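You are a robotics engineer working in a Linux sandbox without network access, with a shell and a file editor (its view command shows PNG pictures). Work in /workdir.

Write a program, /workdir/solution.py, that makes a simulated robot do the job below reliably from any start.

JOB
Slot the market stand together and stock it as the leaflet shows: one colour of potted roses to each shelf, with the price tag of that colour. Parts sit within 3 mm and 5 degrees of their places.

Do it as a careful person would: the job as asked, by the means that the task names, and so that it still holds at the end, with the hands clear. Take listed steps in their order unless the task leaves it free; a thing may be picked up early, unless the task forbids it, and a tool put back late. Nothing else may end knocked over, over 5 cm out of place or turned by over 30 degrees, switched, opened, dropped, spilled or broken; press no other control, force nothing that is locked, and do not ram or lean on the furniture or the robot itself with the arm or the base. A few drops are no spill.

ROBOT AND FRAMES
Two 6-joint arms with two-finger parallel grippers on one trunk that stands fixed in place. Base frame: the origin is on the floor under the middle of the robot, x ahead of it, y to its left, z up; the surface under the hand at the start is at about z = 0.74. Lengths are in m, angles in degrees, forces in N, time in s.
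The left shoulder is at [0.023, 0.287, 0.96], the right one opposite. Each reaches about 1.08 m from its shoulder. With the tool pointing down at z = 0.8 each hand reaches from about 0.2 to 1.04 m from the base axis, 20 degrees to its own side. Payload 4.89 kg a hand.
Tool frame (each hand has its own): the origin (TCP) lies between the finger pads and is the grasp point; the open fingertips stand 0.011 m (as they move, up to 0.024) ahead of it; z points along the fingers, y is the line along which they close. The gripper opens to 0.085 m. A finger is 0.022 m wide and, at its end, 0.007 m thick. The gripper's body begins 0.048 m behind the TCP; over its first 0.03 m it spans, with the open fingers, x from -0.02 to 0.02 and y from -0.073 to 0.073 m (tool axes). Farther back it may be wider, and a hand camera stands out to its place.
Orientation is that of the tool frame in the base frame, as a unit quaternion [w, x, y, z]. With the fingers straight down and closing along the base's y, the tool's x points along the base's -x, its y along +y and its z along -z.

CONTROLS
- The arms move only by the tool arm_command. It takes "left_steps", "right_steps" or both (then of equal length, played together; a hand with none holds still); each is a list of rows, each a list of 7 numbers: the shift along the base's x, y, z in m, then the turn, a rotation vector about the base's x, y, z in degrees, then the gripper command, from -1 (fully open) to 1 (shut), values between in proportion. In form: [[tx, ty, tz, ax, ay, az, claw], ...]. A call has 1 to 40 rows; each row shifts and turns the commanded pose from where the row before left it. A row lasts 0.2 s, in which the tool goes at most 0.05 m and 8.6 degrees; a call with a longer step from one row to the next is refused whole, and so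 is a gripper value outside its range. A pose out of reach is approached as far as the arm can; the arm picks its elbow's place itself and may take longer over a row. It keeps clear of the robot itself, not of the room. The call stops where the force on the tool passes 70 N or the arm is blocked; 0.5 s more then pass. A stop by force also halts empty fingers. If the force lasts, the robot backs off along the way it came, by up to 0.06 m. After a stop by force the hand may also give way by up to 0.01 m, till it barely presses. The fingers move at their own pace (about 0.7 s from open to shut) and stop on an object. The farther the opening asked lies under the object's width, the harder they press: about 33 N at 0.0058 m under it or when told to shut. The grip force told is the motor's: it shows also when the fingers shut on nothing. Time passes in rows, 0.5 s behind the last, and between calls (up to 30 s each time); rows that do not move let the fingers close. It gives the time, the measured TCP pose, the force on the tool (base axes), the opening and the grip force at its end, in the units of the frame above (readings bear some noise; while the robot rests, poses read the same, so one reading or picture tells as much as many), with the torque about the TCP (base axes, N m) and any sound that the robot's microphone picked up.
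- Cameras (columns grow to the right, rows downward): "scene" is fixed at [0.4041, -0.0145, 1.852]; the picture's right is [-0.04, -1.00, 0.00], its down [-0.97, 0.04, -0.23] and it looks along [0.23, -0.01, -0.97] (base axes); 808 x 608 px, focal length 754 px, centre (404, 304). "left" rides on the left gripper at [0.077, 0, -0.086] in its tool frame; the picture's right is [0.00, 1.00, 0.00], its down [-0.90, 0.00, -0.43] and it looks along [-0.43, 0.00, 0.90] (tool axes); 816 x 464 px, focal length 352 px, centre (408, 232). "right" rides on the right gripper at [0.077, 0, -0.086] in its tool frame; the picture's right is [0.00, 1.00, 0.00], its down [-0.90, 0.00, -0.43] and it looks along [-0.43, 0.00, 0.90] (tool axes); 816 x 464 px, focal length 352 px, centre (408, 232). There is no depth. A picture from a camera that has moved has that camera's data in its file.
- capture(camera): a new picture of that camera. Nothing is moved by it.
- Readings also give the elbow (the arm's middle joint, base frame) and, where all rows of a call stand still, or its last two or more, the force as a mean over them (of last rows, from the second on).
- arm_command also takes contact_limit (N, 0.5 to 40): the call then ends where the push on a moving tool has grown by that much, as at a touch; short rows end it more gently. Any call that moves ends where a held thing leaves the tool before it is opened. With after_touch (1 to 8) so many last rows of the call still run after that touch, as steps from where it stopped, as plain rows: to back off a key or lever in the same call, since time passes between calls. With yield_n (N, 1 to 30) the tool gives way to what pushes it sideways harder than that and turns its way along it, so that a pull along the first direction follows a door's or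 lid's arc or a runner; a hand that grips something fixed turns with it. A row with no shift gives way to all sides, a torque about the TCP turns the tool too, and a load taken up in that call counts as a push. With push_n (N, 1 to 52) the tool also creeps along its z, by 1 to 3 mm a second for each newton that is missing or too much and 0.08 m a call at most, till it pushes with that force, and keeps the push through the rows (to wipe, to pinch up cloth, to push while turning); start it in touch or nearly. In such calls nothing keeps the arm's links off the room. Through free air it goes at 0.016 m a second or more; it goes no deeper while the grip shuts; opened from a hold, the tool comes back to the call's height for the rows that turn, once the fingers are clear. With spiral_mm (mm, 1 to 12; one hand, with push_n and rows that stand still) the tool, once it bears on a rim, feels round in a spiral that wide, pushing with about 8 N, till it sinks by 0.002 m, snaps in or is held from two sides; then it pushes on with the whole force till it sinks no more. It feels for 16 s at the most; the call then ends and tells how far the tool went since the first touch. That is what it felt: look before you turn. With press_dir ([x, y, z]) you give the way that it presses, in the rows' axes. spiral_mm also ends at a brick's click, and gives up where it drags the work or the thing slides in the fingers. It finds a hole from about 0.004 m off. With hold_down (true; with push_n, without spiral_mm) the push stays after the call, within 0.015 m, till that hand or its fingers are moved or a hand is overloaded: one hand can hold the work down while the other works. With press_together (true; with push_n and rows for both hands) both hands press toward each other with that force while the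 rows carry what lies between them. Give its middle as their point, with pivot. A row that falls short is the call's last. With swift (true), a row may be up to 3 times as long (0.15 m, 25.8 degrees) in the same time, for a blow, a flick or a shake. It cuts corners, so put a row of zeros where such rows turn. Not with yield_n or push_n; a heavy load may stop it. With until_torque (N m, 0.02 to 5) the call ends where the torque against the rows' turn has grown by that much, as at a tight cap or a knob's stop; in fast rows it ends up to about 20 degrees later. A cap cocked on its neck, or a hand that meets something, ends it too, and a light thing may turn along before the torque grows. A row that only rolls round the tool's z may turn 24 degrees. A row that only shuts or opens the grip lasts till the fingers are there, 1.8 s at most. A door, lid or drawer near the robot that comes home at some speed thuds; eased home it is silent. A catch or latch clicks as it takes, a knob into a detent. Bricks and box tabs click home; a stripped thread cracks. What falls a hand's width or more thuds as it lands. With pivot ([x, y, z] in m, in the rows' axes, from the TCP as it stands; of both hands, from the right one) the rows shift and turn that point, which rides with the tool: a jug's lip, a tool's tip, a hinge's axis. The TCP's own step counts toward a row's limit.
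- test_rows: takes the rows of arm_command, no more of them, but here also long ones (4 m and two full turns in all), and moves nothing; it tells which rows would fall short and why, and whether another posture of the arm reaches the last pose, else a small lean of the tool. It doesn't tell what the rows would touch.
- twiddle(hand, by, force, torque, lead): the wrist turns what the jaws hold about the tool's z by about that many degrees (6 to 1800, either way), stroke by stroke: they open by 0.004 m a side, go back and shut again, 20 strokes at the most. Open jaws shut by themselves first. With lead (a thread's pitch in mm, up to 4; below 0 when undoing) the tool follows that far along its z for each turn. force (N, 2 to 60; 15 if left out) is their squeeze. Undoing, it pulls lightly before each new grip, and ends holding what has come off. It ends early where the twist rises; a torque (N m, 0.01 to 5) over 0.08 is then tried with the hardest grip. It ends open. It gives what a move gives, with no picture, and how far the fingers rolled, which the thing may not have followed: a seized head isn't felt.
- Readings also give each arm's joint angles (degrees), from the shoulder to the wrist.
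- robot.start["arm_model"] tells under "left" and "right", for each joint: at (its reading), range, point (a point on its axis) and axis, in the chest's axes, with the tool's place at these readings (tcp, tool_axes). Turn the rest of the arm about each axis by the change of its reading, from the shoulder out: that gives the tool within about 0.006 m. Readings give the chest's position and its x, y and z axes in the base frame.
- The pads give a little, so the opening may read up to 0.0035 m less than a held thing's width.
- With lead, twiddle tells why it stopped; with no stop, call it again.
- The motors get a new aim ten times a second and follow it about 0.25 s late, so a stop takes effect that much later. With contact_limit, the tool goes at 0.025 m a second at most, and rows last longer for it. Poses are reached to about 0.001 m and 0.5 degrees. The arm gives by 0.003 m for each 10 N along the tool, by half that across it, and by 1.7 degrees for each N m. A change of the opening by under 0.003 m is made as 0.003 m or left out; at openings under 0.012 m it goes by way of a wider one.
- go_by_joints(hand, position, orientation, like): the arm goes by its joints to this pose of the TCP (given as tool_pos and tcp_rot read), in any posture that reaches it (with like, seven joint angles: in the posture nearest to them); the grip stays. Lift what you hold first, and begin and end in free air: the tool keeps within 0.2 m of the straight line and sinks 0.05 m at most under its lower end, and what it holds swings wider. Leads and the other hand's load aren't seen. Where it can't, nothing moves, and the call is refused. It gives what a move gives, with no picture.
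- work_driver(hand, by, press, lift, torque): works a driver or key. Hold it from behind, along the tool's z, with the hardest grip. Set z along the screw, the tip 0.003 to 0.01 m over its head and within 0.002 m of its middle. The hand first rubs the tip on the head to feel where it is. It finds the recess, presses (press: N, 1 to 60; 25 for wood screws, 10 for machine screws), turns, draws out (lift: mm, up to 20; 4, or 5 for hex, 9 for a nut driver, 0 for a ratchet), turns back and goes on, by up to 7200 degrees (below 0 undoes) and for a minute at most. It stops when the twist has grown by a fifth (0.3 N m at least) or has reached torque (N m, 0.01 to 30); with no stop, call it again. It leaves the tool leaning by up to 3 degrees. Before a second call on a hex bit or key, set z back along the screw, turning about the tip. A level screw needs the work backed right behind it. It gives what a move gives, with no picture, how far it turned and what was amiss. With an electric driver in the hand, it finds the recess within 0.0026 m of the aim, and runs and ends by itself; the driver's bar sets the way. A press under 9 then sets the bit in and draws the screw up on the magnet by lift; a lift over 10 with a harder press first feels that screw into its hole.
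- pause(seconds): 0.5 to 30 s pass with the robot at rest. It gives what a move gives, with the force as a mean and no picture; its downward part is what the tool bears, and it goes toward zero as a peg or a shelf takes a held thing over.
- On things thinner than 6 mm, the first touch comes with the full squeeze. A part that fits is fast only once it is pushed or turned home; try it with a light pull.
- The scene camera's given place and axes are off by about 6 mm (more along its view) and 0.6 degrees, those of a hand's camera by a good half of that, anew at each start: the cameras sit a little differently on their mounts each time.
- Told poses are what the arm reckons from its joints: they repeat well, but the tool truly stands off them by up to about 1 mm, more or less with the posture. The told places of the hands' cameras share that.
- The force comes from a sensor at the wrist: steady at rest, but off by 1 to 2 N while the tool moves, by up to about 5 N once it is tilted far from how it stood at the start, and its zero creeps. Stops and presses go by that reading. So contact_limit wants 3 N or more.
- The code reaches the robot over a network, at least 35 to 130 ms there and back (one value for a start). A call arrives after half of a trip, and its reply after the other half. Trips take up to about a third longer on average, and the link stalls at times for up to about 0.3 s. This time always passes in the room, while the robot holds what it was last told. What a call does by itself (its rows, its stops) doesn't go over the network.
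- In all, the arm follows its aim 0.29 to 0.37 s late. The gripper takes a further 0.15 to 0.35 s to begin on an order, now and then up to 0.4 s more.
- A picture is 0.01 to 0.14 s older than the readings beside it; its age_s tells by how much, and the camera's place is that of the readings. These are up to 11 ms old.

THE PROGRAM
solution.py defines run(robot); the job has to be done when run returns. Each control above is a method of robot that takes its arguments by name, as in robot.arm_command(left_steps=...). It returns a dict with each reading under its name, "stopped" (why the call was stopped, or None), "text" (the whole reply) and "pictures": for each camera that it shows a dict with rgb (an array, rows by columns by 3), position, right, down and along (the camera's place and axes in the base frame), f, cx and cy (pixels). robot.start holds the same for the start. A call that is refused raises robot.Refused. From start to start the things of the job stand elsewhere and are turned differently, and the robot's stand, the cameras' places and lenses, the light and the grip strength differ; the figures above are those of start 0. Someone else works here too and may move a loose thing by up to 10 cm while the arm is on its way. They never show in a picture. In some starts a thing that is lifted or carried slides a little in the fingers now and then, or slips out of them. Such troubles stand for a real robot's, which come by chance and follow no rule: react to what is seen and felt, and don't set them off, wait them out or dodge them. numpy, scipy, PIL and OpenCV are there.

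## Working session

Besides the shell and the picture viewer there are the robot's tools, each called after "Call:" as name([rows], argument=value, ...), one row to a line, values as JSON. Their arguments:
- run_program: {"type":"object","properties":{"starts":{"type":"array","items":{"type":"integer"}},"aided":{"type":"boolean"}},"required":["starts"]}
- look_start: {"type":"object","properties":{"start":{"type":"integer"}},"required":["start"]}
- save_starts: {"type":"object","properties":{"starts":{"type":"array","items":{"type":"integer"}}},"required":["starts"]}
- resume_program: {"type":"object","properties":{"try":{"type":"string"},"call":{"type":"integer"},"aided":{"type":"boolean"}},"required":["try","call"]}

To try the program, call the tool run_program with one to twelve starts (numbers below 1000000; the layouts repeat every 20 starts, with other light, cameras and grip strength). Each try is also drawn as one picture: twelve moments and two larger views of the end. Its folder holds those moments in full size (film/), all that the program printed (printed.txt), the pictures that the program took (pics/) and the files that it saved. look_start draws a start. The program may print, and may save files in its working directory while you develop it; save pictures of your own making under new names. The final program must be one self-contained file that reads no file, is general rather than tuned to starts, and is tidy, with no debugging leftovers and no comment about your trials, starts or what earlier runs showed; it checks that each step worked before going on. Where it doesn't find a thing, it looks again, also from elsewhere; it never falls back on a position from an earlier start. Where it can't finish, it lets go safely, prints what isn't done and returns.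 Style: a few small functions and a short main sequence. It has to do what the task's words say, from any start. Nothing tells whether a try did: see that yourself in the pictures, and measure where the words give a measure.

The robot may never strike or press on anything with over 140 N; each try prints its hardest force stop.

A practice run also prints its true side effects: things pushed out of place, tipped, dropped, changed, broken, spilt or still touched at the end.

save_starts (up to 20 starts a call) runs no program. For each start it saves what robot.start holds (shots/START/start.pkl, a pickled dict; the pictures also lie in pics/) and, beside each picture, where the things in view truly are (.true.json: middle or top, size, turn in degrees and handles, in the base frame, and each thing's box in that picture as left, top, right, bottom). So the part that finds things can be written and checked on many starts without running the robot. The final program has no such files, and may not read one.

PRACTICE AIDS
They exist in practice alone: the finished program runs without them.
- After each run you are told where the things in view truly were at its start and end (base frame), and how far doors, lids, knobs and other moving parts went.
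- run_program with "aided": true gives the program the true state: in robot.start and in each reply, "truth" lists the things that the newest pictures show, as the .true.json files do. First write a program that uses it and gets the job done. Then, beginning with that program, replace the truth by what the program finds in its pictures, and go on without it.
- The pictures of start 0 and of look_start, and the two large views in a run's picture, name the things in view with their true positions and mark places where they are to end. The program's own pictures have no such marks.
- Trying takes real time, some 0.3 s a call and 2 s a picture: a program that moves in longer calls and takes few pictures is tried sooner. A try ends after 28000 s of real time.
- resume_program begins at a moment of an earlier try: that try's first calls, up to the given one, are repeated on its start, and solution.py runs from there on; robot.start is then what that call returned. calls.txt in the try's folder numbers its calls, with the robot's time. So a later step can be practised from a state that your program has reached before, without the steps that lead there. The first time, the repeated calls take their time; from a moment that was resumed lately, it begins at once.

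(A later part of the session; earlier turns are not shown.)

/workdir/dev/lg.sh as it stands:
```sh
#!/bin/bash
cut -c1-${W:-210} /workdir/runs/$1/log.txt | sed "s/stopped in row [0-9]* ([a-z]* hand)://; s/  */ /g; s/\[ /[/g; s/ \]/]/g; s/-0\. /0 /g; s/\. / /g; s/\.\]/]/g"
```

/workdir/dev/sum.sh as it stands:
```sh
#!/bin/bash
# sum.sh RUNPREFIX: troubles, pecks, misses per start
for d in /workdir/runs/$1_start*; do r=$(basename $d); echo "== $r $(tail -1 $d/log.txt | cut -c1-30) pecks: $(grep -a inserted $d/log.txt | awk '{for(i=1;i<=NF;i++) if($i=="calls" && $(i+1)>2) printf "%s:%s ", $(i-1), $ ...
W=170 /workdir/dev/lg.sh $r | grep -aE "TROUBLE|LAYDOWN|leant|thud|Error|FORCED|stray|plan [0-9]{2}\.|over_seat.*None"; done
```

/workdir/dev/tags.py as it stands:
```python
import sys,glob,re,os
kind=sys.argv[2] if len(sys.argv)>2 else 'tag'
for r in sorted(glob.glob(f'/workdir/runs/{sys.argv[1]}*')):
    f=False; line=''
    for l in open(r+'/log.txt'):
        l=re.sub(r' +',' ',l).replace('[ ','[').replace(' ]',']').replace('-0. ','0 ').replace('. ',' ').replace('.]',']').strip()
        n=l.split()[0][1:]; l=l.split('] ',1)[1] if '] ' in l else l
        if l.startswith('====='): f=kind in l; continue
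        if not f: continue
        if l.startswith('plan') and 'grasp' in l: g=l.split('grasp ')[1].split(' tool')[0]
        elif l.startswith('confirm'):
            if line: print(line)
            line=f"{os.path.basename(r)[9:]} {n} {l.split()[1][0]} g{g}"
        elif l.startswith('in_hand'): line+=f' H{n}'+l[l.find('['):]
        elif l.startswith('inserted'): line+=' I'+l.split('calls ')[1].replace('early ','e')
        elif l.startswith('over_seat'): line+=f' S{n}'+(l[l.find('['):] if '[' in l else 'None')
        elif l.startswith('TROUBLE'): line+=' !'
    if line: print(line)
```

Call:
run_program(starts=[0,3,6,7,9,10,16,21,28,37,38,13], aided=true)

```text
start 0: the program ran to its end; ended at 549 s after 280 calls; force stops 0; side effects: none; picture: runs/017_start0/film.png
truly, at the start (base frame, m): stand foot middle [0.692, -0.016, 0.749], turned -77.0 degrees; stepped side middle [0.682, -0.396, 0.837], turned -90.0 degrees; stepped side middle [0.681, -0.441, 0.837], turned -90.0 degrees; stand shelf middle [0.658, 0.406, 0.773], turned 5.0 degrees; potted rose middle [0.637, -0.282, 0.782], turned -90.0 degrees; potted rose middle [0.569, -0.22, 0.782], turned -90.0 degrees; potted rose middle [0.695, -0.359, 0.782], turned -25.0 degrees; price tag middle [0.786, -0.288, 0.767], turned -90.0 degrees; stand shelf middle [0.664, 0.334, 0.773], turned 5.0 degrees; potted rose middle [0.569, -0.344, 0.782], turned -90.0 degrees; potted rose middle [0.823, -0.432, 0.782], turned -74.0 degrees; potted rose middle [0.705, -0.283, 0.782], turned -90.0 degrees; price tag middle [0.786, -0.35, 0.767], turned -90.0 degrees; stand shelf middle [0.67, 0.261, 0.773], turned 5.0 degrees; potted rose middle [0.637, -0.22, 0.782], turned -90.0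 degrees; potted rose middle [0.54, -0.273, 0.782], turned 35.0 degrees
truly, at the end (base frame, m): stand foot middle [0.692, -0.016, 0.749], turned -77.0 degrees; stepped side middle [0.717, -0.123, 0.837], turned -77.0 degrees; stepped side middle [0.667, 0.091, 0.837], turned -77.0 degrees; stand shelf middle [0.631, -0.03, 0.787], turned -77.0 degrees; potted rose middle [0.627, -0.01, 0.796], turned -94.0 degrees; potted rose middle [0.615, 0.042, 0.796], turned -94.0 degrees; potted rose middle [0.638, -0.06, 0.796], turned -29.0 degrees; price tag middle [0.649, -0.106, 0.799], turned -77.0 degrees; stand shelf middle [0.728, -0.008, 0.859], turned -77.0 degrees; potted rose middle [0.675, 0.001, 0.832], turned -94.0 degrees; potted rose middle [0.687, -0.05, 0.832], turned -79.0 degrees; potted rose middle [0.664, 0.053, 0.832], turned -93.0 degrees; price tag middle [0.697, -0.095, 0.835], turned -77.0 degrees; stand shelf middle [0.68, -0.019, 0.823], turned -77.0 degrees; potted rose middle [0.712, 0.064, 0.868], turned -93.0 degrees; potted rose middle [0.736, -0.039, 0.868], turned 29.0 degrees

start 3: the program ran to its end; ended at 583 s after 283 calls; force stops 0; side effects: none; picture: runs/017_start3/film.png
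truly, at the start (base frame, m): stand foot middle [0.759, -0.069, 0.749], turned -82.0 degrees; stepped side middle [0.732, -0.446, 0.837], turned -83.0 degrees; stepped side middle [0.737, -0.491, 0.837], turned -83.0 degrees; stand shelf middle [0.721, 0.326, 0.773], turned 2.0 degrees; potted rose middle [0.674, -0.339, 0.782], turned -83.0 degrees; potted rose middle [0.599, -0.286, 0.782], turned -83.0 degrees; potted rose middle [0.699, -0.283, 0.782], turned -1.0 degrees; price tag middle [0.823, -0.327, 0.767], turned -83.0 degrees; stand shelf middle [0.724, 0.253, 0.773], turned 2.0 degrees; potted rose middle [0.58, -0.421, 0.782], turned 166.0 degrees; potted rose middle [0.588, -0.482, 0.782], turned 98.0 degrees; potted rose middle [0.742, -0.332, 0.782], turned -83.0 degrees; price tag middle [0.83, -0.389, 0.767], turned -83.0 degrees; stand shelf middle [0.727, 0.18, 0.773], turned 2.0 degrees; potted rose middle [0.752, -0.265, 0.782], turned 73.0 degrees; potted rose middle [0.576, -0.349, 0.782], turned -161.0 degrees
truly, at the end (base frame, m): stand foot middle [0.759, -0.069, 0.749], turned -82.0 degrees; stepped side middle [0.775, -0.177, 0.837], turned -82.0 degrees; stepped side middle [0.744, 0.041, 0.837], turned -82.0 degrees; stand shelf middle [0.697, -0.077, 0.787], turned -82.0 degrees; potted rose middle [0.694, -0.056, 0.796], turned -71.0 degrees; potted rose middle [0.702, -0.109, 0.796], turned -71.0 degrees; potted rose middle [0.686, -0.004, 0.796], turned 7.0 degrees; price tag middle [0.752, -0.277, 0.759], turned -83.0 degrees; stand shelf middle [0.746, -0.07, 0.823], turned -82.0 degrees; potted rose middle [0.743, -0.05, 0.832], turned 177.0 degrees; potted rose middle [0.751, -0.101, 0.832], turned 109.0 degrees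; potted rose middle [0.737, 0.003, 0.832], turned -71.0 degrees; price tag middle [0.757, -0.147, 0.835], turned -82.0 degrees; stand shelf middle [0.796, -0.063, 0.859], turned -82.0 degrees; potted rose middle [0.8, -0.094, 0.868], turned 42.0 degrees; potted rose middle [0.785, 0.011, 0.868], turned -155.0 degrees
yellow tag: it slipped out of the fingers
yellow tag: it is out of reach
yellow tag: it is out of reach
yellow tag: it is out of reach
yellow tag: it is out of reach
yellow tag: it is out of reach
yellow tag: it is out of reach
yellow tag: it is out of reach
yellow tag: it is out of reach
yellow tag: it is out of reach
not done: yellow tag

start 6: the program ran to its end; ended at 775 s after 442 calls; force stops 0; side effects: ds purple2 broken; picture: runs/017_start6/film.png
truly, at the start (base frame, m): stand foot middle [0.672, -0.022, 0.749], turned -84.0 degrees; stepped side middle [0.635, -0.404, 0.837], turned -85.0 degrees; stepped side middle [0.639, -0.449, 0.837], turned -85.0 degrees; stand shelf middle [0.615, 0.404, 0.773], turned 5.0 degrees; potted rose middle [0.514, -0.448, 0.782], turned -77.0 degrees; potted rose middle [0.586, -0.285, 0.782], turned 90.0 degrees; potted rose middle [0.769, -0.417, 0.782], turned 116.0 degrees; price tag middle [0.729, -0.287, 0.767], turned -85.0 degrees; stand shelf middle [0.621, 0.331, 0.773], turned 5.0 degrees; potted rose middle [0.509, -0.398, 0.782], turned -80.0 degrees; potted rose middle [0.642, -0.228, 0.782], turned -85.0 degrees; potted rose middle [0.648, -0.29, 0.782], turned -85.0 degrees; price tag middle [0.734, -0.349, 0.767], turned -85.0 degrees; stand shelf middle [0.627, 0.259, 0.773], turned 5.0 degrees; potted rose middle [0.574, -0.234, 0.782], turned -85.0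 degrees; potted rose middle [0.477, -0.273, 0.782], turned 178.0 degrees
truly, at the end (base frame, m): stand foot middle [0.672, -0.022, 0.749], turned -84.0 degrees; stepped side middle [0.684, -0.131, 0.837], turned -84.0 degrees; stepped side middle [0.663, 0.088, 0.837], turned -84.0 degrees; stand shelf middle [0.611, -0.029, 0.787], turned -84.0 degrees; potted rose middle [0.615, -0.06, 0.796], turned -73.0 degrees; potted rose middle [0.609, -0.008, 0.796], turned 96.0 degrees; potted rose middle [0.604, 0.045, 0.796], turned 123.0 degrees; price tag middle [0.619, -0.106, 0.799], turned -84.0 degrees; stand shelf middle [0.661, -0.023, 0.823], turned -84.0 degrees; potted rose middle [0.663, -0.055, 0.832], turned -38.0 degrees; potted rose middle [0.653, 0.05, 0.832], turned -76.0 degrees; potted rose middle [0.659, -0.002, 0.832], turned -77.0 degrees; price tag middle [0.668, -0.101, 0.835], turned -84.0 degrees; stand shelf middle [0.71, -0.018, 0.859], turned -84.0 degrees; potted rose middle [0.714, -0.05, 0.868], turned -34.0 degrees; potted rose middle [0.702, 0.056, 0.868], turned 146.0 degrees
purple rose: it is not to be seen
purple rose: it is not to be seen
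purple rose: it is not to be seen
purple rose: it is not to be seen
purple rose: it is not to be seen
not done: purple rose

start 7: the program ran to its end; ended at 592 s after 298 calls; force stops 0; side effects: none; picture: runs/017_start7/film.png
truly, at the start (base frame, m): stand foot middle [0.649, -0.011, 0.749], turned -84.0 degrees; stepped side middle [0.668, -0.389, 0.837], turned -89.0 degrees; stepped side middle [0.669, -0.434, 0.837], turned -89.0 degrees; stand shelf middle [0.641, 0.388, 0.773], turned -4.0 degrees; potted rose middle [0.615, -0.307, 0.782], turned -14.0 degrees; potted rose middle [0.543, -0.23, 0.782], turned 1.0 degrees; potted rose middle [0.803, -0.442, 0.782], turned -7.0 degrees; price tag middle [0.77, -0.278, 0.767], turned -89.0 degrees; stand shelf middle [0.636, 0.315, 0.773], turned -4.0 degrees; potted rose middle [0.694, -0.342, 0.782], turned 173.0 degrees; potted rose middle [0.687, -0.213, 0.782], turned -89.0 degrees; potted rose middle [0.671, -0.28, 0.782], turned 94.0 degrees; price tag middle [0.771, -0.34, 0.767], turned -89.0 degrees; stand shelf middle [0.631, 0.243, 0.773], turned -4.0 degrees; potted rose middle [0.619, -0.215, 0.782], turned -89.0 degrees; potted rose middle [0.553, -0.278, 0.782], turned -89.0 degrees
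truly, at the end (base frame, m): stand foot middle [0.649, -0.011, 0.749], turned -84.0 degrees; stepped side middle [0.662, -0.12, 0.837], turned -84.0 degrees; stepped side middle [0.638, 0.098, 0.837], turned -84.0 degrees; stand shelf middle [0.587, -0.018, 0.787], turned -84.0 degrees; potted rose middle [0.586, 0.003, 0.796], turned -5.0 degrees; potted rose middle [0.579, 0.055, 0.796], turned 7.0 degrees; potted rose middle [0.591, -0.05, 0.796], turned -5.0 degrees; price tag middle [0.596, -0.095, 0.799], turned -84.0 degrees; stand shelf middle [0.637, -0.012, 0.823], turned -84.0 degrees; potted rose middle [0.641, -0.044, 0.832], turned 176.0 degrees; potted rose middle [0.629, 0.061, 0.832], turned -82.0 degrees; potted rose middle [0.635, 0.008, 0.832], turned 102.0 degrees; price tag middle [0.645, -0.09, 0.835], turned -84.0 degrees; stand shelf middle [0.687, -0.007, 0.859], turned -84.0 degrees; potted rose middle [0.678, 0.066, 0.868], turned -82.0 degrees; potted rose middle [0.69, -0.04, 0.868], turned -50.0 degrees

start 9: the program ran to its end; ended at 579 s after 293 calls; force stops 0; side effects: none; picture: runs/017_start9/film.png
truly, at the start (base frame, m): stand foot middle [0.733, -0.066, 0.749], turned -85.0 degrees; stepped side middle [0.676, -0.445, 0.837], turned -90.0 degrees; stepped side middle [0.676, -0.49, 0.837], turned -90.0 degrees; stand shelf middle [0.657, 0.325, 0.773], turned 3.0 degrees; potted rose middle [0.631, -0.332, 0.782], turned -90.0 degrees; potted rose middle [0.55, -0.287, 0.782], turned -71.0 degrees; potted rose middle [0.699, -0.394, 0.782], turned -90.0 degrees; price tag middle [0.78, -0.337, 0.767], turned -90.0 degrees; stand shelf middle [0.661, 0.252, 0.773], turned 3.0 degrees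; potted rose middle [0.57, -0.352, 0.782], turned -92.0 degrees; potted rose middle [0.701, -0.256, 0.782], turned -11.0 degrees; potted rose middle [0.699, -0.332, 0.782], turned -90.0 degrees; price tag middle [0.78, -0.399, 0.767], turned -90.0 degrees; stand shelf middle [0.665, 0.179, 0.773], turned 3.0 degrees; potted rose middle [0.631, -0.27, 0.782], turned -90.0 degrees; potted rose middle [0.535, -0.489, 0.782], turned 138.0 degrees
truly, at the end (base frame, m): stand foot middle [0.733, -0.066, 0.749], turned -85.0 degrees; stepped side middle [0.725, 0.044, 0.837], turned -85.0 degrees; stepped side middle [0.744, -0.175, 0.837], turned -85.0 degrees; stand shelf middle [0.672, -0.071, 0.787], turned -85.0 degrees; potted rose middle [0.665, 0.002, 0.796], turned -85.0 degrees; potted rose middle [0.67, -0.05, 0.796], turned -67.0 degrees; potted rose middle [0.675, -0.103, 0.796], turned -85.0 degrees; price tag middle [0.679, -0.149, 0.799], turned -85.0 degrees; stand shelf middle [0.721, -0.067, 0.823], turned -85.0 degrees; potted rose middle [0.72, -0.046, 0.832], turned -88.0 degrees; potted rose middle [0.724, -0.099, 0.832], turned -28.0 degrees; potted rose middle [0.716, 0.007, 0.832], turned -85.0 degrees; price tag middle [0.728, -0.145, 0.835], turned -85.0 degrees; stand shelf middle [0.771, -0.063, 0.859], turned -85.0 degrees; potted rose middle [0.765, 0.012, 0.868], turned -85.0 degrees; potted rose middle [0.774, -0.094, 0.868], turned 144.0 degrees

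start 10: the program ran to its end; ended at 594 s after 294 calls; force stops 0; side effects: none; picture: runs/017_start10/film.png
truly, at the start (base frame, m): stand foot middle [0.691, 0.082, 0.749], turned -88.0 degrees; stepped side middle [0.708, -0.3, 0.837], turned -83.0 degrees; stepped side middle [0.713, -0.345, 0.837], turned -83.0 degrees; stand shelf middle [0.677, 0.483, 0.773], turned -4.0 degrees; potted rose middle [0.66, -0.234, 0.782], turned 54.0 degrees; potted rose middle [0.551, -0.194, 0.782], turned -118.0 degrees; potted rose middle [0.739, -0.224, 0.782], turned -63.0 degrees; price tag middle [0.799, -0.181, 0.767], turned -83.0 degrees; stand shelf middle [0.673, 0.41, 0.773], turned -4.0 degrees; potted rose middle [0.59, -0.263, 0.782], turned -83.0 degrees; potted rose middle [0.718, -0.172, 0.782], turned -65.0 degrees; potted rose middle [0.567, -0.338, 0.782], turned 114.0 degrees; price tag middle [0.806, -0.242, 0.767], turned -83.0 degrees; stand shelf middle [0.668, 0.337, 0.773], turned -4.0 degrees; potted rose middle [0.56, -0.131, 0.782], turned -59.0 degrees; potted rose middle [0.602, -0.182, 0.782], turned 8.0 degrees
truly, at the end (base frame, m): stand foot middle [0.691, 0.082, 0.749], turned -88.0 degrees; stepped side middle [0.695, -0.029, 0.837], turned -88.0 degrees; stepped side middle [0.689, 0.192, 0.837], turned -88.0 degrees; stand shelf middle [0.679, 0.081, 0.823], turned -89.0 degrees; potted rose middle [0.629, 0.048, 0.796], turned 58.0 degrees; potted rose middle [0.629, 0.1, 0.796], turned -118.0 degrees; potted rose middle [0.627, 0.154, 0.796], turned -59.0 degrees; price tag middle [0.631, 0.002, 0.799], turned -89.0 degrees; stand shelf middle [0.629, 0.08, 0.787], turned -89.0 degrees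; potted rose middle [0.679, 0.102, 0.832], turned -78.0 degrees; potted rose middle [0.68, 0.049, 0.832], turned -78.0 degrees; potted rose middle [0.678, 0.155, 0.832], turned 116.0 degrees; price tag middle [0.681, 0.003, 0.835], turned -88.0 degrees; stand shelf middle [0.729, 0.083, 0.859], turned -88.0 degrees; potted rose middle [0.728, 0.104, 0.868], turned -55.0 degrees; potted rose middle [0.729, 0.051, 0.868], turned -48.0 degrees
purple rose: it is not where it was

start 16: the program ran to its end; ended at 609 s after 297 calls; force stops 0; side effects: none; picture: runs/017_start16/film.png
truly, at the start (base frame, m): stand foot middle [0.719, -0.082, 0.749], turned -99.0 degrees; stepped side middle [0.695, -0.465, 0.837], turned -86.0 degrees; stepped side middle [0.698, -0.51, 0.837], turned -86.0 degrees; stand shelf middle [0.689, 0.346, 0.773], turned -4.0 degrees; potted rose middle [0.642, -0.355, 0.782], turned -86.0 degrees; potted rose middle [0.555, -0.418, 0.782], turned 30.0 degrees; potted rose middle [0.83, -0.496, 0.782], turned -120.0 degrees; price tag middle [0.791, -0.35, 0.767], turned -86.0 degrees; stand shelf middle [0.684, 0.273, 0.773], turned -4.0 degrees; potted rose middle [0.547, -0.476, 0.782], turned 143.0 degrees; potted rose middle [0.564, -0.309, 0.782], turned -68.0 degrees; potted rose middle [0.71, -0.351, 0.782], turned -86.0 degrees; price tag middle [0.796, -0.412, 0.767], turned -86.0 degrees; stand shelf middle [0.679, 0.2, 0.773], turned -4.0 degrees; potted rose middle [0.638, -0.293, 0.782], turned -86.0 degrees; potted rose middle [0.575, -0.36, 0.782], turned -86.0 degrees
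truly, at the end (base frame, m): stand foot middle [0.719, -0.082, 0.749], turned -99.0 degrees; stepped side middle [0.737, 0.026, 0.837], turned -99.0 degrees; stepped side middle [0.704, -0.191, 0.837], turned -99.0 degrees; stand shelf middle [0.707, -0.08, 0.823], turned -99.0 degrees; potted rose middle [0.669, 0.001, 0.796], turned -94.0 degrees; potted rose middle [0.661, -0.052, 0.796], turned 24.0 degrees; potted rose middle [0.653, -0.104, 0.796], turned -132.0 degrees; price tag middle [0.646, -0.15, 0.799], turned -99.0 degrees; stand shelf middle [0.658, -0.073, 0.787], turned -99.0 degrees; potted rose middle [0.702, -0.112, 0.832], turned 137.0 degrees; potted rose middle [0.711, -0.059, 0.832], turned -77.0 degrees; potted rose middle [0.719, -0.007, 0.832], turned -94.0 degrees; price tag middle [0.695, -0.157, 0.835], turned -99.0 degrees; stand shelf middle [0.757, -0.088, 0.859], turned -99.0 degrees; potted rose middle [0.768, -0.015, 0.868], turned -94.0 degrees; potted rose middle [0.752, -0.12, 0.868], turned -61.0 degrees

start 21: the program ran to its end; ended at 743 s after 391 calls; force stops 0; side effects: none; picture: runs/017_start21/film.png
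truly, at the start (base frame, m): stand foot middle [0.746, 0.061, 0.749], turned -172.0 degrees; stepped side middle [0.767, -0.357, 0.837], turned -86.0 degrees; stepped side middle [0.771, -0.402, 0.837], turned -86.0 degrees; stand shelf middle [0.725, 0.435, 0.773], turned 2.0 degrees; potted rose middle [0.714, -0.248, 0.782], turned -86.0 degrees; potted rose middle [0.773, -0.305, 0.782], turned -63.0 degrees; potted rose middle [0.898, -0.397, 0.782], turned 49.0 degrees; price tag middle [0.863, -0.242, 0.767], turned -86.0 degrees; stand shelf middle [0.728, 0.362, 0.773], turned 2.0 degrees; potted rose middle [0.71, -0.197, 0.782], turned -18.0 degrees; potted rose middle [0.763, -0.188, 0.782], turned -169.0 degrees; potted rose middle [0.63, -0.375, 0.782], turned 70.0 degrees; price tag middle [0.868, -0.304, 0.767], turned -86.0 degrees; stand shelf middle [0.731, 0.289, 0.773], turned 2.0 degrees; potted rose middle [0.652, -0.176, 0.782], turned -55.0 degrees; potted rose middle [0.617, -0.254, 0.782], turned -118.0 degrees
truly, at the end (base frame, m): stand foot middle [0.746, 0.061, 0.749], turned -172.0 degrees; stepped side middle [0.855, 0.078, 0.837], turned 8.0 degrees; stepped side middle [0.637, 0.046, 0.837], turned 8.0 degrees; stand shelf middle [0.74, 0.098, 0.859], turned 8.0 degrees; potted rose middle [0.681, -0.011, 0.796], turned -76.0 degrees; potted rose middle [0.734, -0.003, 0.796], turned -53.0 degrees; potted rose middle [0.786, 0.004, 0.796], turned 58.0 degrees; price tag middle [0.832, 0.01, 0.799], turned 8.0 degrees; stand shelf middle [0.748, 0.049, 0.823], turned 8.0 degrees; potted rose middle [0.78, 0.053, 0.832], turned -8.0 degrees; potted rose middle [0.727, 0.045, 0.832], turned -124.0 degrees; potted rose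 middle [0.675, 0.039, 0.832], turned 80.0 degrees; price tag middle [0.825, 0.06, 0.835], turned 8.0 degrees; stand shelf middle [0.755, 0.0, 0.787], turned 8.0 degrees; potted rose middle [0.668, 0.089, 0.868], turned -49.0 degrees; potted rose middle [0.72, 0.095, 0.868], turned -115.0 degrees
purple tag: it does not sit in its place
purple tag: it is out of reach
purple tag: it is out of reach
purple tag: it is out of reach
purple tag: it is out of reach
purple tag: it is out of reach
purple tag: it is out of reach
purple tag: it is out of reach
purple tag: it is out of reach
purple tag: it is out of reach
not done: purple tag

start 28: the program ran to its end; ended at 572 s after 287 calls; force stops 0; side effects: none; picture: runs/017_start28/film.png
truly, at the start (base frame, m): stand foot middle [0.706, 0.061, 0.749], turned 180.0 degrees; stepped side middle [0.675, -0.336, 0.837], turned -90.0 degrees; stepped side middle [0.675, -0.381, 0.837], turned -90.0 degrees; stand shelf middle [0.674, 0.448, 0.773], turned 1.0 degrees; potted rose middle [0.63, -0.223, 0.782], turned -90.0 degrees; potted rose middle [0.542, -0.148, 0.782], turned -125.0 degrees; potted rose middle [0.799, -0.363, 0.782], turned -88.0 degrees; price tag middle [0.779, -0.228, 0.767], turned -90.0 degrees; stand shelf middle [0.675, 0.375, 0.773], turned 1.0 degrees; potted rose middle [0.577, -0.302, 0.782], turned -87.0 degrees; potted rose middle [0.698, -0.161, 0.782], turned -90.0 degrees; potted rose middle [0.698, -0.223, 0.782], turned -90.0 degrees; price tag middle [0.779, -0.29, 0.767], turned -90.0 degrees; stand shelf middle [0.677, 0.302, 0.773], turned 1.0 degrees; potted rose middle [0.611, -0.164, 0.782], turned 2.0 degrees; potted rose middle [0.536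, -0.231, 0.782], turned 58.0 degrees
truly, at the end (base frame, m): stand foot middle [0.706, 0.061, 0.749], turned 180.0 degrees; stepped side middle [0.816, 0.062, 0.837], turned 0.0 degrees; stepped side middle [0.596, 0.062, 0.837], turned 0.0 degrees; stand shelf middle [0.706, -0.001, 0.787], turned 0.0 degrees; potted rose middle [0.686, 0.0, 0.796], turned -90.0 degrees; potted rose middle [0.633, 0.0, 0.796], turned -124.0 degrees; potted rose middle [0.739, 0.0, 0.796], turned -88.0 degrees; price tag middle [0.785, -0.001, 0.799], turned 0.0 degrees; stand shelf middle [0.706, 0.049, 0.823], turned 0.0 degrees; potted rose middle [0.738, 0.05, 0.832], turned -86.0 degrees; potted rose middle [0.633, 0.05, 0.832], turned -90.0 degrees; potted rose middle [0.685, 0.05, 0.832], turned -90.0 degrees; price tag middle [0.784, 0.049, 0.835], turned 0.0 degrees; stand shelf middle [0.706, 0.099, 0.859], turned 0.0 degrees; potted rose middle [0.633, 0.1, 0.868], turned 3.0 degrees; potted rose middle [0.685, 0.1, 0.868], turned 56.0 degrees
sign: it does not sit in its place

start 37: the program ran to its end; ended at 741 s after 365 calls; force stops 0; side effects: none; picture: runs/017_start37/film.png
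truly, at the start (base frame, m): stand foot middle [0.651, -0.012, 0.749], turned -87.0 degrees; stepped side middle [0.651, -0.393, 0.837], turned -86.0 degrees; stepped side middle [0.655, -0.438, 0.837], turned -86.0 degrees; stand shelf middle [0.634, 0.389, 0.773], turned -3.0 degrees; potted rose middle [0.545, -0.28, 0.782], turned -60.0 degrees; potted rose middle [0.525, -0.228, 0.782], turned -86.0 degrees; potted rose middle [0.662, -0.268, 0.782], turned 96.0 degrees; price tag middle [0.747, -0.278, 0.767], turned -86.0 degrees; stand shelf middle [0.631, 0.316, 0.773], turned -3.0 degrees; potted rose middle [0.504, -0.353, 0.782], turned 100.0 degrees; potted rose middle [0.661, -0.217, 0.782], turned -86.0 degrees; potted rose middle [0.607, -0.335, 0.782], turned 150.0 degrees; price tag middle [0.751, -0.339, 0.767], turned -86.0 degrees; stand shelf middle [0.628, 0.243, 0.773], turned -3.0 degrees; potted rose middle [0.593, -0.222, 0.782], turned -86.0 degrees; potted rose middle [0.795, -0.548, 0.756], turned -171.0 degrees
truly, at the end (base frame, m): stand foot middle [0.65, -0.012, 0.749], turned -87.0 degrees; stepped side middle [0.645, 0.098, 0.837], turned -87.0 degrees; stepped side middle [0.658, -0.122, 0.837], turned -87.0 degrees; stand shelf middle [0.588, -0.016, 0.787], turned -87.0 degrees; potted rose middle [0.591, -0.048, 0.796], turned -53.0 degrees; potted rose middle [0.587, 0.005, 0.796], turned -98.0 degrees; potted rose middle [0.584, 0.058, 0.796], turned 104.0 degrees; price tag middle [0.593, -0.093, 0.799], turned -87.0 degrees; stand shelf middle [0.688, -0.01, 0.859], turned -87.0 degrees; potted rose middle [0.634, 0.062, 0.832], turned 105.0 degrees; potted rose middle [0.64, -0.044, 0.832], turned -138.0 degrees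; potted rose middle [0.638, 0.008, 0.832], turned 149.0 degrees; price tag middle [0.643, -0.09, 0.835], turned -87.0 degrees; stand shelf middle [0.638, -0.012, 0.823], turned -87.0 degrees; potted rose middle [0.683, 0.064, 0.868], turned -80.0 degrees; potted rose middle [0.69, -0.042, 0.868], turned 64.0 degrees
shelf: it slipped out of the fingers
shelf: it slipped out of the fingers
purple rose: it is not where it was

start 38: the program ran to its end; ended at 709 s after 330 calls; force stops 0; side effects: none; picture: runs/017_start38/film.png
truly, at the start (base frame, m): stand foot middle [0.765, -0.125, 0.749], turned -90.0 degrees; stepped side middle [0.74, -0.475, 0.837], turned -91.0 degrees; stepped side middle [0.739, -0.52, 0.837], turned -91.0 degrees; stand shelf middle [0.732, 0.27, 0.773], turned -3.0 degrees; potted rose middle [0.707, -0.352, 0.782], turned -171.0 degrees; potted rose middle [0.595, -0.42, 0.782], turned -66.0 degrees; potted rose middle [0.764, -0.425, 0.782], turned -91.0 degrees; price tag middle [0.846, -0.369, 0.767], turned -91.0 degrees; stand shelf middle [0.729, 0.197, 0.773], turned -3.0 degrees; potted rose middle [0.764, -0.378, 0.782], turned 78.0 degrees; potted rose middle [0.784, -0.314, 0.782], turned -55.0 degrees; potted rose middle [0.7, -0.288, 0.782], turned 88.0 degrees; price tag middle [0.844, -0.431, 0.767], turned -91.0 degrees; stand shelf middle [0.725, 0.124, 0.773], turned -3.0 degrees; potted rose middle [0.924, -0.553, 0.756], turned 86.0 degrees; potted rose middle [0.629, -0.36, 0.782], turned -91.0 degrees
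truly, at the end (base frame, m): stand foot middle [0.765, -0.125, 0.749], turned -90.0 degrees; stepped side middle [0.765, -0.015, 0.837], turned -90.0 degrees; stepped side middle [0.766, -0.235, 0.837], turned -90.0 degrees; stand shelf middle [0.703, -0.125, 0.787], turned -90.0 degrees; potted rose middle [0.702, -0.104, 0.796], turned -169.0 degrees; potted rose middle [0.702, -0.05, 0.796], turned -65.0 degrees; potted rose middle [0.703, -0.157, 0.796], turned -92.0 degrees; price tag middle [0.703, -0.203, 0.799], turned -90.0 degrees; stand shelf middle [0.803, -0.125, 0.859], turned -90.0 degrees; potted rose middle [0.754, -0.156, 0.832], turned 26.0 degrees; potted rose middle [0.753, -0.05, 0.832], turned -106.0 degrees; potted rose middle [0.754, -0.103, 0.832], turned 34.0 degrees; price tag middle [0.753, -0.203, 0.835], turned -90.0 degrees; stand shelf middle [0.753, -0.124, 0.823], turned -90.0 degrees; potted rose middle [0.804, -0.157, 0.868], turned -101.0 degrees; potted rose middle [0.803, -0.05, 0.868], turned -91.0 degrees
yellow rose: it is not where it was

start 13: the program ran to its end; ended at 652 s after 322 calls; force stops 0; side effects: none; picture: runs/017_start13/film.png
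truly, at the start (base frame, m): stand foot middle [0.715, -0.125, 0.749], turned -90.0 degrees; stepped side middle [0.689, -0.491, 0.837], turned -82.0 degrees; stepped side middle [0.696, -0.535, 0.837], turned -82.0 degrees; stand shelf middle [0.663, 0.275, 0.773], turned 6.0 degrees; potted rose middle [0.597, -0.67, 0.756], turned -172.0 degrees; potted rose middle [0.552, -0.334, 0.782], turned -82.0 degrees; potted rose middle [0.698, -0.453, 0.782], turned -162.0 degrees; price tag middle [0.776, -0.368, 0.767], turned -82.0 degrees; stand shelf middle [0.67, 0.203, 0.773], turned 6.0 degrees; potted rose middle [0.552, -0.505, 0.782], turned 166.0 degrees; potted rose middle [0.696, -0.384, 0.782], turned -5.0 degrees; potted rose middle [0.835, -0.494, 0.782], turned -34.0 degrees; price tag middle [0.785, -0.43, 0.767], turned -82.0 degrees; stand shelf middle [0.678, 0.13, 0.773], turned 6.0 degrees; potted rose middle [0.606, -0.347, 0.782], turned -160.0 degrees; potted rose middle [0.561, -0.395, 0.782], turned -82.0 degrees
truly, at the end (base frame, m): stand foot middle [0.715, -0.125, 0.749], turned -90.0 degrees; stepped side middle [0.715, -0.234, 0.837], turned -90.0 degrees; stepped side middle [0.716, -0.014, 0.837], turned -90.0 degrees; stand shelf middle [0.703, -0.124, 0.823], turned -90.0 degrees; potted rose middle [0.653, -0.157, 0.796], turned 83.0 degrees; potted rose middle [0.653, -0.103, 0.796], turned -79.0 degrees; potted rose middle [0.653, -0.05, 0.796], turned -164.0 degrees; price tag middle [0.652, -0.202, 0.799], turned -90.0 degrees; stand shelf middle [0.653, -0.124, 0.787], turned -90.0 degrees; potted rose middle [0.702, -0.156, 0.832], turned 168.0 degrees; potted rose middle [0.703, -0.05, 0.832], turned -9.0 degrees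; potted rose middle [0.703, -0.103, 0.832], turned -34.0 degrees; price tag middle [0.702, -0.202, 0.835], turned -90.0 degrees; stand shelf middle [0.753, -0.125, 0.859], turned -90.0 degrees; potted rose middle [0.752, -0.104, 0.868], turned -160.0 degrees; potted rose middle [0.753, -0.051, 0.868], turned -79.0 degrees
```

```bash
cd /workdir; dev/sum.sh 017 | grep -v "out of reach\|not to be seen" | uniq -f2; python3 dev/tags.py 017 | cut -c1-330
```

```text
== 017_start0 [280 549] END pecks: side:4 shelf:3 tag:7 tag:7 tag:5  maxmiss:  1.3 1.5
== 017_start10 [294 594] END pecks: side:4 shelf:8 shelf:4 tag:7 tag:3 tag:3  maxmiss:  1.3 1.5
[144 316] TROUBLE in pick it is not where it was [602 -181 780]
== 017_start13 [322 652] END pecks: shelf:4 shelf:7 tag:3 tag:7 tag:3 tag:19  maxmiss:  1.1 1.1
[34 74] stray purple [560 -404 778]
[44 93] stray yellow [588 -642 778]
[169 368] plan 25.0 right at [767 -307 758 99] grasp [0 -10 40 24 -24 88] tool [757 -309 798 2 -30 8]
[173 379] LAYDOWN [744 -528 758 8] tilt 0
== 017_start16 [297 609] END pecks: side:4 shelf:6 tag:3 tag:3 tag:7  maxmiss:  1.6 1.7
[36 76] stray red [552 -477 778]
[46 95] stray yellow [842 -497 778]
== 017_start21 [391 742] END pecks: side:4 side:6 sign:6 tag:5 tag:3 tag:3  maxmiss:  1.8 1.8
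[36 74] stray yellow [890 -399 778]
[201 404] TROUBLE in insert it has shifted in the fingers None
[232 440] over_seat purple tag None
[232 440] TROUBLE in check it does not sit in its place [818 109 876]
[241 454] over_seat purple tag None
[249 468] stray purple [846 208 778]
[311 587] TROUBLE in insert it has shifted in the fingers None
== 017_start28 [287 572] END pecks: side:4 shelf:4 tag:3 tag:3 tag:3  maxmiss:  1.7 6.4
[111 241] TROUBLE in check it does not sit in its place [706 137 928]
[266 528] TROUBLE in insert it has shifted in the fingers None
== 017_start3 [283 583] END pecks: side:4 tag:5 tag:3  maxmiss:  2.0 2.2
[251 511] TROUBLE in send it slipped out of the fingers [736 -196 874]
[262 527] over_seat yellow tag None
== 017_start37 [365 741] END pecks: side:4 shelf:5 tag:7 tag:7 tag:3  maxmiss:  1.4 1.5
[36 77] stray purple [795 -529 778]
[42 87] stray purple [528 -426 778]
[52 108] stray yellow [561 -289 778]
[106 232] TROUBLE in send it slipped out of the fingers [631 315 949]
[137 296] TROUBLE in send it slipped out of the fingers [631 315 929]
[175 379] TROUBLE in pick it is not where it was [513 -416 780]
[188 398] stray purple [634 -407 778]
== 017_start38 [330 709] END pecks: shelf:4 shelf:4 tag:7 tag:11 tag:3  maxmiss:  1.2 1.3
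[32 68] stray purple [933 -564 778]
[142 316] plan 10.1 right at [651 -360 774 90] grasp [0 17 28 -54 54 78] tool [622 -355 790 -18 -20 3]
[146 347] LAYDOWN [702 -438 774 50] tilt 90
[151 361] plan 14.4 right at [702 -438 774 50] grasp [0 -12 36 33 -33 86] tool [675 -416 786 -58 21 130]
[155 377] LAYDOWN [685 -424 758 -162] tilt 0
[176 424] LAYDOWN [787 -521 758 -1] tilt 0
[180 433] TROUBLE in insert it has shifted in the fingers None
[258 571] TROUBLE in pick it is not where it was [707 -351 780]
== 017_start6 [442 775] END pecks: side:4 shelf:4 tag:7 tag:7 tag:7  maxmiss:  1.3 1.3
[36 74] stray purple [487 -278 778]
[46 93] stray yellow [524 -452 778]
[304 580] over_seat purple rose None
== 017_start7 [298 592] END pecks: side:4 shelf:9 tag:3 tag:3 tag:7  maxmiss:  1.1 1.2
[42 80] stray purple [546 -428 778]
== 017_start9 [293 579] END pecks: side:4 shelf:4 tag:3 tag:7 tag:3  maxmiss:  1.2 1.4
[42 82] stray purple [537 -499 778]
0 149 p g[0 0 39 0 0 90] H153[-0.1 0.2 -0.1 0 -0.9 0.1] H156[0.1 0 -0.2 0 0 -0.1] H158[0 0 -0.2 0 -0.2 -0.1] H160[0 0 -0.2 0 -0.2 -0.1] I7 [-0.1 0 2.9 0 0.1 0.3] e2.7 S164[0 -0.1 -0.4 0.4 0.1 0.2] miss 0.5
0 202 r g[0 0 39 0 0 90] H206[0.2 0.2 -0.1 0 -0.6 -0.2] H209[0 0 -0.2 0 -0.2 -0.2] H211[0 0 -0.2 0 -0.2 -0.2] H213[0 0 -0.2 0 -0.1 -0.2] I7 [0.4 -0.5 4 0 0.1 0.3] e3.8 S217[0.3 -0.1 -0.6 0.1 0.1 -0.1] miss 0.7
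0 255 y g[0 0 39 0 0 90] H259[-0.1 0.2 -0.1 0 -0.7 0.2] H262[0.1 0 -0.1 0 0.1 0.1] H264[0.1 0 -0.1 0 0.1 0.1] I5 [-0.1 0.5 4.1 -0.2 0 0.1] e3.3 S268[0.1 0 -0.3 0.2 0 -0.2] miss 0.3
10 169 p g[0 0 39 0 0 90] H173[-0.2 0 -0.3 0.2 -0.7 -0.6] H176[0 0 -0.2 0.1 -0.4 -0.1] H178[0 0 -0.2 0.1 -0.4 -0.1] H180[0 0 -0.2 0.1 -0.4 -0.1] I7 [-0.2 0.2 4.7 0.1 0.1 -0] e4.6 S184[0.3 0.2 -0.6 0.3 0 -0.2] miss 0.7
10 222 r g[0 0 39 0 0 90] H226[0.3 0.3 -0.1 0 -0.7 -0.1] H229[0 0 -0.1 0 -0.2 0] I3 [0.2 -0.5 4.5 0.3 0.1 0.2] e3.4 S233[0.2 0.1 -0.1 0.4 -0.1 0.1] miss 0.2
10 271 y g[0 0 39 0 0 90] H275[-0.4 0.3 -0.1 -0.1 -0.7 0] H278[0.1 0 -0.1 0 0 0.1] I3 [-0.6 -0.6 4.3 0 -0.2 -0.1] e3.0 S282[0.2 -0.7 0.2 -0.4 0.1 -0.1] miss 0.7
13 171 p g[-4 0 38 0 -15 0] H177[-0.1 -0.2 0 0 0 -0.1] I3 [1.2 -0.3 -0.1 0.1 0 -0.2] e0.0
13 181 p g[0 0 39 0 0 90] H185[0.1 0 0 -0.1 -0.8 0.2] H188[0 0 -0.1 -0.1 -0.1 0] H190[0 0 0 -0.1 -0.1 0] H192[0 0 -0.1 -0.1 -0.1 0] I7 [0.2 -0.1 3.5 0 -0.2 0.1] e3.3 S196[0 0.4 -0.5 0.3 -0.2 -0] miss 0.7
13 234 r g[0 0 39 0 0 90] H238[0.1 -0.2 0 0.1 -0.6 -0.3] H241[0 0 -0.1 0 -0.1 -0] I3 [-0.1 0.5 4.2 0.1 -0.4 -0.1] e3.5 S245[-0.2 -0.1 -1 0.2 -0.1 -0.3] miss 1.1
13 283 y g[0 0 39 0 0 90] H287[-0.1 -0.1 -0.1 0 -0.9 -0.2] H290[0 0 0 0 -0.1 -0] H292[0.1 0 0 0 0 -0.1] H294[0.1 0 0 0 0.1 -0.1] H296[0.1 0 0 0 0.1 -0.1] H298[0.1 0 0 0 0.1 -0.1] H300[0.1 0 0 0 0.2 -0.1] H302[0.1 0 -0.1 0 0.3 -0.1] H304[0.1 0 -0.1 0 0.3 -0.1] H306[0.1 0 -0.1 0 0.2 -0.1] I19 [0.3 -0.5 3.5 0 -0.1 -0.2] e3.9 S310[0
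16 172 p g[0 -10 40 24 -24 88] H176[-0.4 -0.6 -0.3 0.2 -0.4 -0.8] H179[0.1 0 -0.2 0.1 -0.2 -0.3] I3 [1.2 0.4 6.5 0 0.1 0.3] e6.2 S183[0 0.5 0 1 0 -0] miss 0.5
16 221 r g[0 0 39 0 0 90] H225[0.1 -0.3 -0.1 0 -0.6 -0.1] H228[0 0 -0.2 0 0 -0.1] I3 [-0.1 0.3 4.3 -0.2 -0.2 0.2] e3.7 S232[-0.3 0.2 -0.2 0.4 0 -0] miss 0.4
16 270 y g[0 0 39 0 0 90] H274[-0.1 -0.3 -0.1 0.1 -0.8 -0.2] H277[0.1 0 -0.1 0 0.1 -0.1] H279[0.1 0 -0.1 0 0.1 -0.1] H281[0.1 0 -0.1 0 0.1 -0] I7 [-0.2 -0.4 3.2 0 0.1 0] e3.4 S285[0.2 0 0.2 0.6 0.2 0.1] miss 0.5
21 190 p g[0 -10 40 24 -24 88] H194[-1 0 -0.3 0 -0.9 -0.2] H197[0.8 0.1 -0.9 0 2.1 0.1] H199[1.3 0.1 -1.3 0 2.9 0.1] H201[2 0 -2.1 0 5.1 0] ! H203[2.3 0.1 -2.4 0 5.9 0.1] H206[0.6 0.1 -0.7 0 1.3 0.1] H208[0.9 0 -1 0 2.4 -0] H210[1.7 -0.1 -2 0 4.8 -0.2] ! H212[1.9 -0.1 -2.4 0 5.5 -0.2] H215[0.8 0 -1.2 0 2.8 0] H217[0.9 0.1 -1.4 0
21 300 r g[0 -10 40 24 -24 88] H304[-0.6 0.1 -0.1 0 -1.1 0.2] H307[0.6 0 -0.7 0 1.4 0.1] H309[0.8 0 -0.8 0 1.8 -0.1] H311[1.5 0 -1.4 0 3.5 0.2] ! H313[1.4 0 -1.5 0 3.3 0] H316[0.3 0 -0.3 0 0.3 0] I3 [-0.4 0.2 5.9 0.3 -0.2 -0.1] e5.9 S320[-0.1 0.3 0.6 0.8 -0.1 0.1] miss 0.8
21 358 y g[0 0 39 0 0 90] H362[-0.5 0 -0.3 0 -0.3 -0.1] H365[0 0 -0.2 0 -0.2 -0.1] I3 [0 -0.2 5.1 -0.2 0.2 0] e3.9 S369[0.4 0 0.2 0.3 -0.3 -0.2] miss 0.5 ! ! ! ! !
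28 159 p g[0 -5 42 12 -12 89] H163[0.1 -0.3 0.2 0 -1 0.1] H166[0.1 0 -0.1 0 0.1 0] I3 [0.2 0.2 2.7 0 -0.2 -0.2] e2.0 S170[0.3 0.7 -0.6 0.6 0 0] miss 1.0
28 208 r g[0 0 39 0 0 90] H212[-0.1 -0.3 0 0 -0.5 0.1] H215[0.1 0 -0.1 0 0.2 -0] I3 [0.5 0.6 3.6 -0.1 0.1 -0.2] e2.6 S219[0 0.3 -0.8 -0.2 -0.2 -0] miss 0.9
28 257 y g[0 0 39 0 0 90] H261[-0.5 -0.4 0.1 0.1 -1.5 0.2] H264[0.2 0 0 0 0.4 0.2] H266[-13.8 0 -4.3 0 -34.9 0] ! H268[0.3 0 -0.1 0 0.6 0.3] H271[-0.2 0 0 0 -0.4 0] I3 [0.4 -0.2 2.8 -0.2 0 -0.1] e2.3 S275[0.3 -0.3 -1 -0.5 -0.1 0.1] miss 1.1
3 148 p g[0 0 39 0 0 90] H152[-0.2 0 -0.2 0.2 -0.7 -0.6] H155[0.2 0 -0.2 0.1 0 -0.2] H157[0.2 0 -0.2 0.1 0 -0.2] I5 [0.3 0.7 4 0.1 -0.1 -0.1] e3.1 S161[0 0.2 -0.2 0.3 -0.2 0.1] miss 0.4
3 199 r g[0 0 39 0 0 90] H203[-0.3 0.2 -0.2 0 -1 -0.2] H206[0.1 0 -0.2 0 -0.1 -0.1] I3 [-0.1 0.1 4.9 0 -0.1 0.1] e3.9 S210[-0.2 0.1 -0.6 0.6 0 -0.1] miss 0.6
3 248 y g[0 0 39 0 0 90] ! S262None ! ! ! ! ! ! ! ! !
37 236 p g[0 0 39 0 0 90] H240[0.1 0.1 -0.1 -0.1 -0.4 0.3] H243[0.1 0 -0.2 0 0 -0.1] H245[0.2 0 -0.2 0 0.2 -0.1] H247[0.2 0 -0.2 0 0.1 -0.1] I7 [0.2 0 4.6 0 -0.1 -0.2] e4.7 S251[-0.1 0.2 -0.5 -0.1 0 0] miss 0.6
37 289 r g[0 0 39 0 0 90] H293[-0.3 0 -0.1 0 -0.7 -0.4] H296[0 0 -0.1 0 -0.2 -0.1] H298[0 0 -0.1 0 -0.2 -0.1] H300[0 0 -0.1 0 -0.1 -0.1] I7 [-0.2 0.6 4.1 -0.3 0.3 -0] e3.8 S304[-0.4 0 -0.6 0.1 0.1 -0] miss 0.7
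37 342 y g[0 0 39 0 0 90] H346[-0.4 0.1 -0.1 0 -0.8 0] H349[-0.1 0 -0.1 0 -0.3 -0.2] I3 [-0.5 0.1 3.7 0 0 -0.1] e3.2 S353[-0.1 -0.4 -0.2 0.1 0.2 -0.1] miss 0.5
38 174 p g[-4 0 38 0 -15 0] H180[6.4 -0.3 -3.6 0.2 21 0] !
38 184 p g[0 0 39 0 0 90] H188[0.1 0.1 0 0 -0.7 -0.1] H191[-0.1 0 -0.1 0 -0.4 -0.2] H193[-0.1 0 -0.1 0 -0.3 -0.1] H195[-0.1 0 -0.1 0 -0.3 -0.1] I7 [0.1 -0.2 4.1 -0.1 -0.1 -0] e3.5 S199[0.1 0 -0.9 -0.2 -0.3 0.1] miss 1.0
38 237 r g[0 0 39 0 0 90] H241[-0.2 0 -0.1 0.1 -0.5 -0.2] H244[0 0 0 0.1 -0.1 -0.2] H246[0 0 0 0.1 -0.2 -0.1] H248[0 0 -0.1 0.1 -0.2 -0.1] H250[0 0 0 0.1 -0.1 -0.1] H252[0 0 0 0.1 -0.1 -0.2] I11 [0.9 1.2 3.7 0 0.1 -0.2] e3.4 S256[-0.2 0.3 -0.7 0.1 0.1 -0] miss 0.8
38 307 y g[0 0 39 0 0 90] H311[-0.2 0 0 0.1 -1.1 -0.4] H314[0 0 0 0 -0.2 -0.1] I3 [-0.5 0.4 4.6 -0.1 -0.2 -0.2] e4.9 S318[-0.2 -0.5 -0.1 0 0.1 -0.2] miss 0.6
6 172 p g[0 0 39 0 0 90] H176[0.1 -0.3 0 0 -0.5 0] H179[-0.4 -0.1 0 0.1 -1.1 -0.5] H181[-0.3 -0.1 0 0.1 -1.1 -0.4] H183[-0.3 -0.1 0 0.1 -1.1 -0.4] I7 [0 0.1 4 -0.4 0.3 -0.1] e3.6 S187[-0.2 0.2 -0.5 -0.1 0 0.1] miss 0.6
6 225 r g[0 0 39 0 0 90] H229[-0.4 0 -0.1 -0.2 -0.9 0.7] H232[0.1 0 -0.1 -0.1 0 0.1] H234[0.1 0 -0.1 -0.1 0 0.1] H236[0.1 0 -0.1 -0.1 -0.1 0.2] I7 [0 -0.2 2.8 -0.1 -0.3 0.3] e2.7 S240[-0.3 -0.1 -0.6 -0.1 0 0] miss 0.7
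6 278 y g[0 0 39 0 0 90] H282[-0.1 -0.2 0 0 -0.4 -0.2] H285[0.1 0 -0.1 0 0.1 0.1] H287[0.1 0 0 0 0.1 0] H289[0.1 0 0 0 0.2 0.1] I7 [0.4 -0.3 3.1 -0.1 0 0.1] e3.5 S293[0.3 0.1 -0.3 0.1 -0.1 -0.1] miss 0.5
7 173 p g[0 0 39 0 0 90] H177[0.1 -0.4 0 0 -0.9 0.2] H180[0.1 0 -0.1 0 0.1 0] I3 [-0.5 -0.3 3.6 0.2 -0.2 0.1] e3.7 S184[-0.1 0 -1.2 0 -0.1 0.3] miss 1.2
7 222 r g[0 0 39 0 0 90] H226[-0.1 -0.2 0 -0.2 -0.7 0.9] H229[-0.7 0 -0.1 -0.1 -1.8 0] I3 [-0.7 0.3 4.4 0 -0.1 0.1] e3.0 S233[-0.3 -0.2 -0.8 0.1 0.1 -0.5] miss 0.9
7 271 y g[0 0 39 0 0 90] H275[-0.4 -0.2 -0.1 -0.1 -0.6 0.7] H278[-0.1 0 0 -0.1 -0.4 0.2] H280[-0.2 0 0 -0.1 -0.4 0.3] H282[-0.2 0 -0.1 -0.1 -0.5 0.3] I7 [0.1 -0.2 3.3 0.1 -0.2 -0.1] e2.8 S286[-0.3 -0.2 -0.5 -0.3 0.1 0.1] miss 0.6
9 168 p g[0 0 39 0 0 90] H172[0.1 0 0 0.1 -0.7 -0.6] H175[0 0 -0.1 0 -0.2 -0.1] I3 [0.2 -0.1 3.9 -0.2 0 -0] e3.8 S179[0.1 0.4 -0.6 0.6 0.1 -0.1] miss 0.8
9 217 r g[0 0 39 0 0 90] H221[0.1 0.1 0 0 -0.8 -0.2] H224[0 0 -0.1 0 -0.1 -0.1] H226[0 0 -0.1 0 -0.2 -0.1] H228[0 0 -0.1 0 -0.2 -0.1] I7 [-0.5 -0.4 4.4 0 0.2 -0.4] e4.4 S232[0.2 -0.3 -1.1 -0.1 0.1 -0.2] miss 1.2
9 270 y g[0 0 39 0 0 90] H274[-0.1 0.1 0 0 -1.1 -0.2] H277[0 0 0 0 -0.2 -0.1] I3 [0 -0.1 4 -0.1 -0.2 0.3] e3.2 S281[0.1 0.1 -0.2 0.4 0.1 -0.1] miss 0.3
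```

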